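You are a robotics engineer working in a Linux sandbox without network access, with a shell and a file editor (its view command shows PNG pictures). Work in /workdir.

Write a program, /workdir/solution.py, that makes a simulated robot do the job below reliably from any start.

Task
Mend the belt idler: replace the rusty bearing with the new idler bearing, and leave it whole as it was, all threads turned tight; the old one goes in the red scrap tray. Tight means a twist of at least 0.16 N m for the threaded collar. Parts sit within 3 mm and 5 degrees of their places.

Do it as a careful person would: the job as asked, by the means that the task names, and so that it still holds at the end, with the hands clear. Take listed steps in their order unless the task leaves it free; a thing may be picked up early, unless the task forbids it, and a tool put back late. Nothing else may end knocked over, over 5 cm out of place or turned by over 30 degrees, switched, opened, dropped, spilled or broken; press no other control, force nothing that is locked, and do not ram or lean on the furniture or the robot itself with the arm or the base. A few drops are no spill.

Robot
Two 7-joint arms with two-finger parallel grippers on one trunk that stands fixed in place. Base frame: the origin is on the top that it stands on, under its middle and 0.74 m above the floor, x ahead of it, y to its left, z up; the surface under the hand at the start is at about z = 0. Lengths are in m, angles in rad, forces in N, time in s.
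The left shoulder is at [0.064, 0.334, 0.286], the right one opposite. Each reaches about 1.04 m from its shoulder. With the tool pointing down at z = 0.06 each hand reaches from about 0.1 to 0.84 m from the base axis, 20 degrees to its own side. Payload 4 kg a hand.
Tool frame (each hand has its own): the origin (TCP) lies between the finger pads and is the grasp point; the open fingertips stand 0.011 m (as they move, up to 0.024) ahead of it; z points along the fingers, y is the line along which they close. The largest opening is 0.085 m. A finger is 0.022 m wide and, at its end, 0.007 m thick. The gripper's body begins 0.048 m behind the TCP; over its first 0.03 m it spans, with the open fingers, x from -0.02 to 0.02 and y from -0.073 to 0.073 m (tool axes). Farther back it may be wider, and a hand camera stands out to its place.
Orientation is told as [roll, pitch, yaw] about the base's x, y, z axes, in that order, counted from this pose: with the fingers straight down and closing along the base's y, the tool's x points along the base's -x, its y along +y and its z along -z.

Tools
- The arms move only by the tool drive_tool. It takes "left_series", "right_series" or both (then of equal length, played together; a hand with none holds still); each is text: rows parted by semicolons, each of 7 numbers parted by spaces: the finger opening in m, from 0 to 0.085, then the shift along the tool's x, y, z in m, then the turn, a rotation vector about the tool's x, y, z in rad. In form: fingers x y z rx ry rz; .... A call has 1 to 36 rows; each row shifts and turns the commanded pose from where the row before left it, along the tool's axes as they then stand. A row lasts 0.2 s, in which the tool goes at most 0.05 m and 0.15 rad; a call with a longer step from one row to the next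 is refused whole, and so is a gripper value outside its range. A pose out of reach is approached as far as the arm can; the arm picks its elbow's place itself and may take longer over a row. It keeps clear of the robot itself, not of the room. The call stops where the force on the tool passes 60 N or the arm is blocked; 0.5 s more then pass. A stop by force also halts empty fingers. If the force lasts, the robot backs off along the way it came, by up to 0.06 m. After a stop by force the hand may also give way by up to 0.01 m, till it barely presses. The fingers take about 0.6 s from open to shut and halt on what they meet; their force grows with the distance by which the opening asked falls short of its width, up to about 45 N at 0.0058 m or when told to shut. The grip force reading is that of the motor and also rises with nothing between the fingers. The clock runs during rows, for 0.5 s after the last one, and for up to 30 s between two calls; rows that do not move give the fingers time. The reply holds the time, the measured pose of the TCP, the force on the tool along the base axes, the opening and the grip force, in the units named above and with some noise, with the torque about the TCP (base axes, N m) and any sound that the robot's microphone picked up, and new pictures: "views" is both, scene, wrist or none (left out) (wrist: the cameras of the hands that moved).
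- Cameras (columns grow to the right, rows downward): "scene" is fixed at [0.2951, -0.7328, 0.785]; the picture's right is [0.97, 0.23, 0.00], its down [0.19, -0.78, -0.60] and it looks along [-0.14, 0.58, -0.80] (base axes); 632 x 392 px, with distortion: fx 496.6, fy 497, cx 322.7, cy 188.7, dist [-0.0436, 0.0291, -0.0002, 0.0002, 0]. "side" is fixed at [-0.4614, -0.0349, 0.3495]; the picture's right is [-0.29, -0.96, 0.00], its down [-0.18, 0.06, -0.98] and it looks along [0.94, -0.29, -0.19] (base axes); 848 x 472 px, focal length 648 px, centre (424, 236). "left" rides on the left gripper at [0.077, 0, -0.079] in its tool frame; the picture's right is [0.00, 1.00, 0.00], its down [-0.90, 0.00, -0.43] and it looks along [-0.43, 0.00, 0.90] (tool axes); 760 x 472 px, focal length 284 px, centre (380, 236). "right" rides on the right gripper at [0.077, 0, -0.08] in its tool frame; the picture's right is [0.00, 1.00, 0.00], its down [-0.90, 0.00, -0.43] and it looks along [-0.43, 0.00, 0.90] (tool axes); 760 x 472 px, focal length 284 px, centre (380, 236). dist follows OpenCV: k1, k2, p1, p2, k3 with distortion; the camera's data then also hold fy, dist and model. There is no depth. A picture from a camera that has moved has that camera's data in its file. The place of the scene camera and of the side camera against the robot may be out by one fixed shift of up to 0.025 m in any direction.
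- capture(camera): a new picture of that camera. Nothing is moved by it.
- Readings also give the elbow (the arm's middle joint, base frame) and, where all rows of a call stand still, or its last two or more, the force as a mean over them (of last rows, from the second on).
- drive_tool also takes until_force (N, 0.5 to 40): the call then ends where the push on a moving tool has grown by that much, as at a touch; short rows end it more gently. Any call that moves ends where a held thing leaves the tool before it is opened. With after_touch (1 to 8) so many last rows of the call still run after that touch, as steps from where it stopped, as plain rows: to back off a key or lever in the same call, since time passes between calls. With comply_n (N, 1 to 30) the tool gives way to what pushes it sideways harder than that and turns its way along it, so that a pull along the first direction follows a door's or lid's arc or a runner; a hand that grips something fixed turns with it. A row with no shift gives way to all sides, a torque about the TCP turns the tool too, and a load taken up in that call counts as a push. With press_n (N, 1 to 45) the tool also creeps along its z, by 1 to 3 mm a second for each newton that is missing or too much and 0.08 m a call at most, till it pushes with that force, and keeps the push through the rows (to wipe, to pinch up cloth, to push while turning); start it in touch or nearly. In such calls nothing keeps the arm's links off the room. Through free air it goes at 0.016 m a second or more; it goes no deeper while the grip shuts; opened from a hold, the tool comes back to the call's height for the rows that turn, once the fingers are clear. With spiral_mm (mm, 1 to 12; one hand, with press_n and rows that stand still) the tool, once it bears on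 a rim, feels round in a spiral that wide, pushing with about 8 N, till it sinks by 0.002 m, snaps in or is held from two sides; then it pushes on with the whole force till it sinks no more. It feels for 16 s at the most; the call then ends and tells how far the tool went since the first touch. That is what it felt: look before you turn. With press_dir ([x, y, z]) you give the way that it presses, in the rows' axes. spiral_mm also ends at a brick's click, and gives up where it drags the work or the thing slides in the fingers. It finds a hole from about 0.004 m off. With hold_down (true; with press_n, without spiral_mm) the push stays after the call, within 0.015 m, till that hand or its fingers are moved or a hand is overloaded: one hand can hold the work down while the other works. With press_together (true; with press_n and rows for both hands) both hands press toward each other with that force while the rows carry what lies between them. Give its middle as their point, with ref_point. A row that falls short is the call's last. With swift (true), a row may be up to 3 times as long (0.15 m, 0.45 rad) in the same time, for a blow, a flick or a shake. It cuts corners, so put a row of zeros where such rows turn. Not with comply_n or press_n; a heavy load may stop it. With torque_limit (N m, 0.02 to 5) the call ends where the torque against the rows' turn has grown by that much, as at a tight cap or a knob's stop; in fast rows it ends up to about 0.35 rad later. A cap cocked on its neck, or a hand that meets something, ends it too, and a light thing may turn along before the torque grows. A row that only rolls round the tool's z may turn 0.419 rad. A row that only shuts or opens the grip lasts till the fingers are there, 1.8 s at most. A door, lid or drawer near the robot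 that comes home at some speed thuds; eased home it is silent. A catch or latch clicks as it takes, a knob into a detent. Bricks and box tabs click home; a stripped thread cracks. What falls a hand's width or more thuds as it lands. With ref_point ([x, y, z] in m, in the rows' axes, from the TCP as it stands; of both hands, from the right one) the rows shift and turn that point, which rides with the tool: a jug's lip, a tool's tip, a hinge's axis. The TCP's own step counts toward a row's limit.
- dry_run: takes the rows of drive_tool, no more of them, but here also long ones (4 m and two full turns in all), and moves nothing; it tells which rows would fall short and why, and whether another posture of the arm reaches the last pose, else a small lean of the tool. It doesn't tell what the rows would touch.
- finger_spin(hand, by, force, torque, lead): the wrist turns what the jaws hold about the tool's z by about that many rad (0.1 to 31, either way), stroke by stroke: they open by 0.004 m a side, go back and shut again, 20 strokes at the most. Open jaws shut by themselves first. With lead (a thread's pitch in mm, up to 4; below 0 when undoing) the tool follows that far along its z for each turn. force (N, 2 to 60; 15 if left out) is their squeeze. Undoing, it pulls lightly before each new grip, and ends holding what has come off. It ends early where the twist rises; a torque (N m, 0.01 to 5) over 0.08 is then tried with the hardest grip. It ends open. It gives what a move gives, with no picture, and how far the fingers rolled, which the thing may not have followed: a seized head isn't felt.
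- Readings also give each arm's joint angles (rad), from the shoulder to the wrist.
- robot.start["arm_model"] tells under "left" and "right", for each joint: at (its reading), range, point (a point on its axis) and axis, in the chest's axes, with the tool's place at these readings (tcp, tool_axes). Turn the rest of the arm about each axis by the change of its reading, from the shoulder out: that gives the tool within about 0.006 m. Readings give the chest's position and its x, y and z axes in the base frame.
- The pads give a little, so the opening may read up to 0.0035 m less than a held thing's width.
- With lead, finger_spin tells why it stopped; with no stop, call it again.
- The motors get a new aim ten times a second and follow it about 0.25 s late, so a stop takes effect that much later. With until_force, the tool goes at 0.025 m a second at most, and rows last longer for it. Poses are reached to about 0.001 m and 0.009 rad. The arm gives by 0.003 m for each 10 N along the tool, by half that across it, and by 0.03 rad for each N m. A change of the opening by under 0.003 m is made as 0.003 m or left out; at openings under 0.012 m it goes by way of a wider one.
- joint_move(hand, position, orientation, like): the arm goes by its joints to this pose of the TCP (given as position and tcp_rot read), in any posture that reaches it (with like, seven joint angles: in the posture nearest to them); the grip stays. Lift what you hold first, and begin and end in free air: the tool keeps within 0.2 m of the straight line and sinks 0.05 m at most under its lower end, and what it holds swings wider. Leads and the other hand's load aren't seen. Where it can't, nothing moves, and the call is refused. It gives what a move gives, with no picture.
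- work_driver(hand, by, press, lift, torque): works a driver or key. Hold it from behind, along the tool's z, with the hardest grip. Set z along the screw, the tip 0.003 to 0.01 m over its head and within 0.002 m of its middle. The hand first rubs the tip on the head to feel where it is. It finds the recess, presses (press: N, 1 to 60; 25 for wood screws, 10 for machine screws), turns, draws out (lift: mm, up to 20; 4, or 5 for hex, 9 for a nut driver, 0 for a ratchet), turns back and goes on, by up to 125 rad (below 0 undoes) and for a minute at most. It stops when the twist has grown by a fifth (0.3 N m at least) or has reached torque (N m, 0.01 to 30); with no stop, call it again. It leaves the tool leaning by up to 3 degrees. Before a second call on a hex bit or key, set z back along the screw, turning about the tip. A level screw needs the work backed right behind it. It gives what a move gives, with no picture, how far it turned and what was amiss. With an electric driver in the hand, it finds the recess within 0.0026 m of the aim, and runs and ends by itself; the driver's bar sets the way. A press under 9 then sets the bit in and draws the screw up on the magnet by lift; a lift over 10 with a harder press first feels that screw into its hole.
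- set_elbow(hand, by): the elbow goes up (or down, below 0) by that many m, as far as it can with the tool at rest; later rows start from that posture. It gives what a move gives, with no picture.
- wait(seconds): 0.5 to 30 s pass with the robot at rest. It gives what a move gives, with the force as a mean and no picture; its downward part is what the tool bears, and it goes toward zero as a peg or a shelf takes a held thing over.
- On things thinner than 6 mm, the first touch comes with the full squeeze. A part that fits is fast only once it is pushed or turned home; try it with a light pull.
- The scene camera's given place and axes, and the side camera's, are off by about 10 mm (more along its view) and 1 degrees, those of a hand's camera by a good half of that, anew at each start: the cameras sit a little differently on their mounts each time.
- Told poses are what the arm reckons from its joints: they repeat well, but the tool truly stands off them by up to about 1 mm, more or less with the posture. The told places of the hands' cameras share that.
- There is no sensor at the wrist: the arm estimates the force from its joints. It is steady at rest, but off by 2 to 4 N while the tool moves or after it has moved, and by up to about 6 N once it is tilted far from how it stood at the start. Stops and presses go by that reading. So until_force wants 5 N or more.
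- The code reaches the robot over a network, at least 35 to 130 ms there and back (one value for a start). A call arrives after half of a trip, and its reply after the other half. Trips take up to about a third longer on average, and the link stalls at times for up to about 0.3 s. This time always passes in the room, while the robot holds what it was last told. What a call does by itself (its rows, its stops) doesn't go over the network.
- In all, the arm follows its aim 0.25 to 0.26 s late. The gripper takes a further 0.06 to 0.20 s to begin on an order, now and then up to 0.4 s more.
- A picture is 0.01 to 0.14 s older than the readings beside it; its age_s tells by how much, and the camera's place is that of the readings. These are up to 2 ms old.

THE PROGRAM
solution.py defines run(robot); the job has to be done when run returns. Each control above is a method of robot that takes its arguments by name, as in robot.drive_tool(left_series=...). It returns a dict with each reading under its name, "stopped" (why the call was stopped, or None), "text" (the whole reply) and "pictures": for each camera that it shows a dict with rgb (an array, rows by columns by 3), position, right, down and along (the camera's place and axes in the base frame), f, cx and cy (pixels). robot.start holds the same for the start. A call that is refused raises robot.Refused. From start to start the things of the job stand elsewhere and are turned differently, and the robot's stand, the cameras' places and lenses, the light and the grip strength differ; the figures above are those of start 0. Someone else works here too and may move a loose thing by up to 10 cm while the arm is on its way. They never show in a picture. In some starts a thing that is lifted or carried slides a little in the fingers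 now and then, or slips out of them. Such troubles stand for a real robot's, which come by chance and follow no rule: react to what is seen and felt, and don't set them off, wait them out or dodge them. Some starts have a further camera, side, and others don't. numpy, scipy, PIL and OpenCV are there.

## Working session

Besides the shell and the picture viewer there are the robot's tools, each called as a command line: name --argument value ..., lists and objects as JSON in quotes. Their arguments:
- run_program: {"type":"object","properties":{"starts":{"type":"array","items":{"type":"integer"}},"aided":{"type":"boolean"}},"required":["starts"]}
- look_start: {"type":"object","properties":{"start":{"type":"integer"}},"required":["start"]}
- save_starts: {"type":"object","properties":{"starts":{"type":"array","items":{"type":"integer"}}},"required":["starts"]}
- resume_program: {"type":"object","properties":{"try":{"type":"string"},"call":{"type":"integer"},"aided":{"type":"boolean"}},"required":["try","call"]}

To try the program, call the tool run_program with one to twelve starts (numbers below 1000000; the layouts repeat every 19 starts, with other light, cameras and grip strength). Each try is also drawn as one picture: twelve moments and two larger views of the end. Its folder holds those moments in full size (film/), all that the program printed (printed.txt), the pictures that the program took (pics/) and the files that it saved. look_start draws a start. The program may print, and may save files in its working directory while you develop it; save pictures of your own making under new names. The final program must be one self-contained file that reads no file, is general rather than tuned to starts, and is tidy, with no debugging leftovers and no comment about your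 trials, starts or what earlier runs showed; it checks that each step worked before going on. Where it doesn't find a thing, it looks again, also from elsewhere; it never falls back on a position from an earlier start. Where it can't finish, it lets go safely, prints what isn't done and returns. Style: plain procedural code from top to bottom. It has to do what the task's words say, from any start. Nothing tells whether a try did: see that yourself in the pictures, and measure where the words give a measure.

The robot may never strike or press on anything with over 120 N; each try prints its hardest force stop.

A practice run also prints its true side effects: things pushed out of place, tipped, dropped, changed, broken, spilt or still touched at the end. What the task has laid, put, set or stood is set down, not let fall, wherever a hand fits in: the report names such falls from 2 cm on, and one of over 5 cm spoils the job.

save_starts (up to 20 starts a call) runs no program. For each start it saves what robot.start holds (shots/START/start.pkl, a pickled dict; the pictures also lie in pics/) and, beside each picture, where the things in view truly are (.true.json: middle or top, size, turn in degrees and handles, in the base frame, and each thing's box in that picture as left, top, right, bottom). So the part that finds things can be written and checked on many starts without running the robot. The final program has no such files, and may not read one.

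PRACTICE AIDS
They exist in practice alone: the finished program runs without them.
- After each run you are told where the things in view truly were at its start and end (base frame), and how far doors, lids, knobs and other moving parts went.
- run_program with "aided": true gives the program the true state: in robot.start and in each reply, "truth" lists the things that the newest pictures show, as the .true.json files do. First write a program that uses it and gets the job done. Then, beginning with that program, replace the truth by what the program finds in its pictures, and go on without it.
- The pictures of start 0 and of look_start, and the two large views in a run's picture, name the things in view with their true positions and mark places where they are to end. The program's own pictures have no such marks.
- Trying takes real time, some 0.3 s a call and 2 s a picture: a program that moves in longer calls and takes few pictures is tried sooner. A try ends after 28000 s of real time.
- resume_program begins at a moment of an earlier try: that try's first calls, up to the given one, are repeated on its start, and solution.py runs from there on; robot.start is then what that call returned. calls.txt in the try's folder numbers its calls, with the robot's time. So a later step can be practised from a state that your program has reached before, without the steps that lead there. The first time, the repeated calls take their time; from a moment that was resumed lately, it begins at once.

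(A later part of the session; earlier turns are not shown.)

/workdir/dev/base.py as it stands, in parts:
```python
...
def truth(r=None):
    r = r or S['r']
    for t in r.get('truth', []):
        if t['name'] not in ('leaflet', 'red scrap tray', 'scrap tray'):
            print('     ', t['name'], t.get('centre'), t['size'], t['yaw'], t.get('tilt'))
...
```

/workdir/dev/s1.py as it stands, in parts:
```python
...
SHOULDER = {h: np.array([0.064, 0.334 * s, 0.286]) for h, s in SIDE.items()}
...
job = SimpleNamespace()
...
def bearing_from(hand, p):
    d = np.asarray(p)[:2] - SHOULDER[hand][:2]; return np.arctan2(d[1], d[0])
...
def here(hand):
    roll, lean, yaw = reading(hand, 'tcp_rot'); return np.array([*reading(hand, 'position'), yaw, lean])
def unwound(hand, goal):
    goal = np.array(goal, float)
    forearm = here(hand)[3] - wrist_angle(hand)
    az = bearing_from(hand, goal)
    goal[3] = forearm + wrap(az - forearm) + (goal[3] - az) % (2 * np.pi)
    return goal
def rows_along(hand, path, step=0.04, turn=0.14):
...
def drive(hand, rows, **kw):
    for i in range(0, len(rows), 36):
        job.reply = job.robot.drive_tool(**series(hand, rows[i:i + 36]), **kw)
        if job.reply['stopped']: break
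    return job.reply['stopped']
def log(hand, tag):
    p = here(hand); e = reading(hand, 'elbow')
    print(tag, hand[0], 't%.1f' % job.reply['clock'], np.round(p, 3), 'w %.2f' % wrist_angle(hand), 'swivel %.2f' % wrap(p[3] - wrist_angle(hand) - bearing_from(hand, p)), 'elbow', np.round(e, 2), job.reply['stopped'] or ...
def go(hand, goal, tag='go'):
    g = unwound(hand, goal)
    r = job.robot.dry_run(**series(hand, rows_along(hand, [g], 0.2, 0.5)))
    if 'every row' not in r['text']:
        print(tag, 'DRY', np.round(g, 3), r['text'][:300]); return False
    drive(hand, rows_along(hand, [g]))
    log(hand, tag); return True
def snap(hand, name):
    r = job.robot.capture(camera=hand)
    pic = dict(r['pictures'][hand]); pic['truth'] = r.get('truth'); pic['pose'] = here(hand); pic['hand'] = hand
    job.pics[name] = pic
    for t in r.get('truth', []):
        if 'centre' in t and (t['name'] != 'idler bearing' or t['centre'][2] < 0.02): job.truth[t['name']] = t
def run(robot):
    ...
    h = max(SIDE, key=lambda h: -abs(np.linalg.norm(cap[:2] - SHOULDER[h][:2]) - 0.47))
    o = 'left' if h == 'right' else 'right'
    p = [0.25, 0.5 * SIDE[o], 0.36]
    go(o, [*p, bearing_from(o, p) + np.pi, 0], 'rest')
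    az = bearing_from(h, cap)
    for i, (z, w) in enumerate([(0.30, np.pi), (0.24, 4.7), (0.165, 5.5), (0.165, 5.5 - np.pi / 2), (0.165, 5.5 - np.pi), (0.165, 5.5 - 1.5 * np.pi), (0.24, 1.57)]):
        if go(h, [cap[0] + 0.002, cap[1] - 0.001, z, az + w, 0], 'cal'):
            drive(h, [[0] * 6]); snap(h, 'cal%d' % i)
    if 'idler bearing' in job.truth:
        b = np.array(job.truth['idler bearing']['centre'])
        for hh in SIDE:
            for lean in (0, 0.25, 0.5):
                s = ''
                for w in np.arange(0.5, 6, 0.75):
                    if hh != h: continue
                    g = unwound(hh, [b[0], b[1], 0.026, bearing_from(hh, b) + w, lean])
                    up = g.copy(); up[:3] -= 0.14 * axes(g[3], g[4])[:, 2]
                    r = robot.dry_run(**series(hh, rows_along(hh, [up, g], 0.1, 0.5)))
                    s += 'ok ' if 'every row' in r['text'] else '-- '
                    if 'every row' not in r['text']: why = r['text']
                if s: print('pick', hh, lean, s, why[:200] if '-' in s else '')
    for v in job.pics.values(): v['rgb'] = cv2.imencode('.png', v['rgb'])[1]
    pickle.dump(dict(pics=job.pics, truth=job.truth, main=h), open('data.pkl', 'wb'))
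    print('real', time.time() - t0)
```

run_program --starts '[0,16,18]' --aided true

```text
start 0: the program ran to its end; ended at 46 s after 68 calls; force stops 0; side effects: none; picture: runs/014_start0/film.png
truly, at the start (base frame, m): idler bearing middle [0.354, -0.392, 0.008], turned 55.0 degrees; idler pulley middle [0.226, -0.255, 0.064], turned -45.0 degrees; idler bearing middle [0.226, -0.255, 0.08], turned -45.0 degrees; threaded collar middle [0.226, -0.255, 0.095], turned -45.0 degrees; grease cap middle [0.226, -0.255, 0.111], turned -45.0 degrees; rusty bearing middle [0.226, -0.255, 0.048], turned -45.0 degrees; red scrap tray top [0.301, -0.197, 0.004], turned -62.0 degrees; leaflet middle [0.376, 0.016, 0.133], turned -43.0 degrees; scrap tray middle [0.301, -0.197, 0.014], turned -62.0 degrees
truly, at the end (base frame, m): idler bearing middle [0.354, -0.392, 0.008], turned 55.0 degrees; idler pulley middle [0.226, -0.255, 0.064], turned -45.0 degrees; idler bearing middle [0.226, -0.255, 0.08], turned -45.0 degrees; threaded collar middle [0.226, -0.255, 0.095], turned -45.0 degrees; grease cap middle [0.226, -0.255, 0.111], turned -45.0 degrees; rusty bearing middle [0.226, -0.255, 0.048], turned -45.0 degrees; red scrap tray top [0.301, -0.197, 0.004], turned -62.0 degrees; scrap tray middle [0.301, -0.197, 0.014], turned -62.0 degrees; leaflet middle [0.376, 0.016, 0.133], turned -43.0 degrees
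start l t0.0 [ 0.46  -0.018  0.363  0.     0.   ] w 0.70 swivel 0.03 elbow [0.22 0.19 0.65]  
sv l t2.2 [0.25  0.16  0.36  0.447 0.002] w 1.17 swivel 0.03 elbow [0.02 0.37 0.7 ]  
start r t2.2 [ 0.407 -0.428  0.398  0.    -0.002] w 0.47 swivel -0.20 elbow [ 0.12 -0.29  0.7 ]  
sv r t5.8 [ 0.249 -0.16   0.36   1.951  0.002] w 1.08 swivel 0.12 elbow [ 0.05 -0.4   0.7 ]  
sv l t9.3 [0.25  0.16  0.36  2.393 0.005] w 3.08 swivel 0.07 elbow [0.01 0.36 0.7 ]  
elbow l t10.2 [0.25  0.16  0.36  2.389 0.005] w 3.08 swivel 0.07 elbow [0.01 0.36 0.7 ]  
sv r t13.8 [ 2.500e-01 -1.600e-01  3.600e-01 -2.386e+00 -2.000e-03] w 2.91 swivel 0.24 elbow [ 0.08 -0.43  0.7 ]  
elbow r t15.3 [ 2.500e-01 -1.600e-01  3.600e-01 -2.389e+00 -2.000e-03] w 3.02 swivel 0.12 elbow [ 0.05 -0.4   0.7 ]  
rest r t18.2 [ 2.50e-01 -5.01e-01  3.60e-01  2.41e+00  2.00e-03] w 2.47 swivel 0.67 elbow [-0.07 -0.49  0.66]  
cal l t21.9 [ 0.23  -0.256  0.3    1.845 -0.002] w 3.25 swivel -0.11 elbow [0.18 0.05 0.58]  
cal l t26.5 [ 2.280e-01 -2.560e-01  2.390e-01 -2.889e+00  2.000e-03] w 4.71 swivel -0.01 elbow [0.15 0.05 0.58]  
cal l t29.2 [ 0.228 -0.256  0.165 -2.086  0.004] w 5.43 swivel 0.06 elbow [0.14 0.03 0.57]  
cal l t33.1 [ 2.280e-01 -2.560e-01  1.650e-01  2.631e+00  2.000e-03] w 4.03 swivel -0.10 elbow [0.18 0.04 0.57]  
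cal l t37.0 [ 0.228 -0.256  0.164  1.054 -0.002] w 2.62 swivel -0.26 elbow [0.23 0.05 0.55]  
cal l t40.9 [ 0.229 -0.256  0.165 -0.513  0.004] w 1.18 swivel -0.40 elbow [0.27 0.05 0.52]  
cal l t43.6 [ 0.227 -0.256  0.24   0.267  0.   ] w 1.85 swivel -0.28 elbow [0.24 0.06 0.56]  
pick left 0 -- -- -- -- -- -- -- --  left hand would fall short: row 6, 7, 8, 9, 10, 11 (row 6: joint 4 at its end (1 is at the shoulder); short by 0.023 m and 0.489 rad; no clear posture reaches the last pose from here; it does with the
pick left 0.25 -- -- -- ok ok -- -- --  left hand would fall short: row 6, 7, 8, 9, 10, 11 (row 6: joint 4 at its end (1 is at the shoulder); short by 0.014 m and 0.244 rad; no clear posture reaches the last pose from here)
pick left 0.5 -- -- ok ok ok -- -- --  left hand would fall short: row 6, 7, 8, 9, 10, 11 (row 6: joint 4 at its end (1 is at the shoulder); short by 0.011 m and 0.175 rad; no clear posture reaches the last pose from here)
real 37.49673557281494

start 16: the program ran to its end; ended at 44 s after 68 calls; force stops 0; side effects: none; picture: runs/014_start16/film.png
truly, at the start (base frame, m): idler bearing middle [0.074, 0.045, 0.008], turned -7.0 degrees; idler pulley middle [0.18, 0.06, 0.064], turned -90.0 degrees; idler bearing middle [0.18, 0.06, 0.08], turned -90.0 degrees; threaded collar middle [0.18, 0.06, 0.095], turned -90.0 degrees; grease cap middle [0.18, 0.06, 0.111], turned -90.0 degrees; red scrap tray top [0.246, -0.095, 0.004], turned 100.0 degrees; leaflet middle [0.496, 0.149, 0.133], turned -86.0 degrees; scrap tray middle [0.246, -0.095, 0.014], turned 100.0 degrees
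truly, at the end (base frame, m): idler bearing middle [0.074, 0.045, 0.008], turned -7.0 degrees; idler pulley middle [0.18, 0.06, 0.064], turned -90.0 degrees; idler bearing middle [0.18, 0.06, 0.08], turned -90.0 degrees; threaded collar middle [0.18, 0.06, 0.095], turned -90.0 degrees; grease cap middle [0.18, 0.06, 0.111], turned -90.0 degrees; red scrap tray top [0.246, -0.095, 0.004], turned 100.0 degrees; scrap tray middle [0.246, -0.095, 0.014], turned 100.0 degrees; leaflet middle [0.496, 0.149, 0.133], turned -86.0 degrees
start r t0.0 [ 0.374 -0.044  0.388 -0.003 -0.002] w 5.52 swivel 0.00 elbow [ 0.15 -0.26  0.69]  
sv r t1.8 [ 0.25  -0.16   0.359 -0.445  0.   ] w 5.13 swivel -0.04 elbow [ 0.02 -0.37  0.7 ]  
start l t1.8 [0.436 0.324 0.354 0.    0.   ] w 0.23 swivel -0.20 elbow [0.13 0.4  0.69]  
sv l t3.9 [ 0.249  0.161  0.36   0.445 -0.004] w 0.73 swivel 0.47 elbow [-0.05  0.25  0.68]  
sv r t7.3 [ 0.249 -0.16   0.359 -2.395 -0.005] w 3.21 swivel -0.08 elbow [ 0.01 -0.36  0.7 ]  
elbow r t8.1 [ 0.249 -0.16   0.359 -2.391 -0.005] w 3.22 swivel -0.08 elbow [ 0.01 -0.36  0.7 ]  
sv l t11.6 [ 0.25   0.159  0.36   2.391 -0.007] w 2.06 swivel 1.09 elbow [-0.04  0.06  0.6 ]  
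elbow l t15.0 [ 0.25   0.16   0.36   2.393 -0.006] w 2.98 swivel 0.16 elbow [-0.01  0.34  0.7 ]  
rest l t18.6 [ 0.251  0.5    0.359 -2.415 -0.003] w 3.17 swivel -0.03 elbow [0.01 0.3  0.7 ]  
cal r t21.1 [ 0.184  0.058  0.3   -1.864  0.003] w 2.98 swivel 0.16 elbow [ 0.15 -0.24  0.69]  
cal r t25.7 [ 0.182  0.059  0.24  -0.291  0.003] w 4.37 swivel 0.34 elbow [ 0.2  -0.23  0.67]  
cal r t28.3 [ 0.182  0.059  0.164  0.502 -0.002] w 4.93 swivel 0.58 elbow [ 0.26 -0.2   0.63]  
cal r t32.0 [ 0.183  0.059  0.164 -1.068 -0.002] w 3.64 swivel 0.29 elbow [ 0.19 -0.19  0.66]  
cal r t35.8 [ 1.810e-01  5.900e-02  1.660e-01 -2.646e+00  2.000e-03] w 2.28 swivel 0.08 elbow [ 0.14 -0.18  0.67]  
cal r t39.6 [ 0.182  0.059  0.165  2.072 -0.003] w 0.90 swivel -0.10 elbow [ 0.09 -0.17  0.67]  
cal r t42.2 [0.182 0.059 0.241 2.852 0.   ] w 1.59 swivel -0.02 elbow [ 0.1  -0.21  0.69]  
pick right 0 -- -- ok ok -- -- -- ok  right hand would fall short: row 9, 10 (row 9: the arm would meet the robot's body; short by 0.036 m and 0.0 rad; no clear posture reaches the last pose from here; it does with the tool turned by [-0.
pick right 0.25 -- -- -- ok -- -- ok ok  right hand would fall short: row 8 (row 8: the arm would meet the robot's body; short by 0.035 m and 0.0 rad; no clear posture reaches the last pose from here)
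pick right 0.5 -- -- -- -- -- -- ok ok  right hand would fall short: row 8 (row 8: the arm would meet the robot's body; short by 0.032 m and 0.0 rad; no clear posture reaches the last pose from here)
real 32.73204493522644

start 18: the program ran to its end; ended at 45 s after 68 calls; force stops 0; side effects: none; picture: runs/014_start18/film.png
truly, at the start (base frame, m): idler bearing middle [0.12, -0.051, 0.008], turned 42.0 degrees; idler pulley middle [0.07, -0.11, 0.064], turned 90.0 degrees; idler bearing middle [0.07, -0.11, 0.08], turned 90.0 degrees; threaded collar middle [0.07, -0.11, 0.095], turned 90.0 degrees; grease cap middle [0.07, -0.11, 0.111], turned 90.0 degrees; red scrap tray top [0.12, 0.17, 0.004], turned 90.0 degrees
truly, at the end (base frame, m): idler bearing middle [0.12, -0.051, 0.008], turned 42.0 degrees; idler pulley middle [0.07, -0.11, 0.064], turned 90.0 degrees; idler bearing middle [0.07, -0.11, 0.08], turned 90.0 degrees; threaded collar middle [0.07, -0.11, 0.095], turned 90.0 degrees; grease cap middle [0.07, -0.11, 0.111], turned 90.0 degrees; red scrap tray top [0.12, 0.17, 0.004], turned 90.0 degrees; leaflet middle [-0.192, -0.21, 0.133], turned 80.0 degrees; scrap tray middle [0.12, 0.17, 0.014], turned 90.0 degrees
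start l t0.0 [ 0.453 -0.08   0.357  0.    -0.002] w 0.79 swivel 0.03 elbow [0.24 0.14 0.62]  
sv l t2.4 [ 0.25   0.16   0.36   0.449 -0.002] w 1.19 swivel 0.01 elbow [0.02 0.38 0.7 ]  
start r t2.4 [ 0.382 -0.498  0.341  0.     0.   ] w 0.57 swivel -0.10 elbow [ 0.12 -0.34  0.7 ]  
sv r t5.9 [ 0.25  -0.16   0.359  1.958  0.   ] w 1.26 swivel -0.05 elbow [ 0.02 -0.37  0.7 ]  
sv l t9.5 [0.25  0.16  0.36  2.391 0.   ] w 3.08 swivel 0.06 elbow [0.01 0.37 0.7 ]  
elbow l t10.4 [0.25  0.16  0.36  2.386 0.   ] w 3.08 swivel 0.06 elbow [0.01 0.37 0.7 ]  
sv r t14.2 [ 0.25  -0.161  0.359 -2.388  0.   ] w 3.14 swivel 0.00 elbow [ 0.02 -0.38  0.7 ]  
elbow r t15.1 [ 0.25  -0.161  0.359 -2.391  0.   ] w 3.14 swivel 0.00 elbow [ 0.02 -0.38  0.7 ]  
rest r t18.1 [ 0.248 -0.501  0.36   2.409  0.   ] w 2.87 swivel 0.27 elbow [-0.03 -0.37  0.69]  
cal l t20.6 [ 0.072 -0.112  0.298  1.586 -0.012] w 3.31 swivel -0.17 elbow [0.12 0.19 0.68]  
cal l t24.5 [ 0.072 -0.111  0.239  3.14  -0.005] w 4.75 swivel -0.05 elbow [0.09 0.18 0.68]  
cal l t27.3 [ 7.200e-02 -1.100e-01  1.640e-01 -2.337e+00  2.000e-03] w 5.48 swivel 0.01 elbow [0.07 0.14 0.66]  
cal l t31.2 [ 0.072 -0.111  0.164  2.369  0.003] w 4.13 swivel -0.20 elbow [0.12 0.14 0.66]  
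cal l t35.2 [ 0.072 -0.11   0.165  0.803  0.   ] w 2.80 swivel -0.44 elbow [0.19 0.13 0.64]  
cal l t39.2 [ 0.072 -0.111  0.164 -0.771  0.002] w 1.49 swivel -0.70 elbow [0.26 0.11 0.58]  
cal l t42.0 [ 0.071 -0.112  0.24   0.009  0.002] w 2.05 swivel -0.49 elbow [0.21 0.16 0.64]  
pick left 0 ok ok ok ok ok ok ok ok  
pick left 0.25 ok ok ok ok ok ok ok ok  
pick left 0.5 ok ok ok ok ok -- -- ok  left hand would fall short: row 6, 7, 8, 9, 10 (row 6: the arm would meet the robot's body; short by 0.004 m and 0.157 rad; another posture of the arm reaches the last pose)
real 32.81220197677612
```

```bash
cd /workdir; python3 - <<'E'
s=open('dev/s1.py').read()
s=s.replace("""    drive(hand, rows_along(hand, [g]))
    log(hand, tag); return True""","""    d = g - here(hand)
    if np.linalg.norm(d[:2]) < 0.01 and abs(d[4]) < 0.05:
        n = int(abs(d[3]) / 0.4) + 1
        drive(hand, [[0, 0, 0, 0, 0, -d[3] / n]] * n); log(hand, ' roll')
    drive(hand, rows_along(hand, [unwound(hand, goal)]))
    log(hand, tag); return True""")
i=s.index("    if 'idler bearing' in job.truth:"); j=s.index("    for v in job.pics.values()")
s=s[:i]+"""    for name, z in (('idler bearing', 0.15), ('scrap tray', 0.15)):
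        if name not in job.truth: print('NOT SEEN', name); continue
        b = np.array(job.truth[name]['centre'])
        d = b[:2] - SHOULDER[h][:2]; r = np.linalg.norm(d)
        xy = SHOULDER[h][:2] + d / r * np.clip(r, 0.27, 0.68)
        go(h, [*here(h)[:2], 0.2, here(h)[3], 0], 'up')
        for w in (np.pi, 2.2, 4.1):
            if go(h, [*xy, z + 0.01, bearing_from(h, b) + w, 0], name):
                drive(h, [[0] * 6]); snap(h, name + '0')
                if name == 'idler bearing' and np.linalg.norm(xy - cap[:2]) > 0.11 and np.linalg.norm(xy) > 0.16 and w == np.pi:
                    if go(h, [*xy, 0.13, bearing_from(h, b) + w, 0], name): drive(h, [[0] * 6]); snap(h, name + '1')
                break
"""+s[j:]
s=s.replace("np.round(p, 3)","' '.join('%.3f' % v for v in p)")
open('dev/s1.py','w').write(s)
E
cp dev/s1.py solution.py
```

```text
(no output)
```

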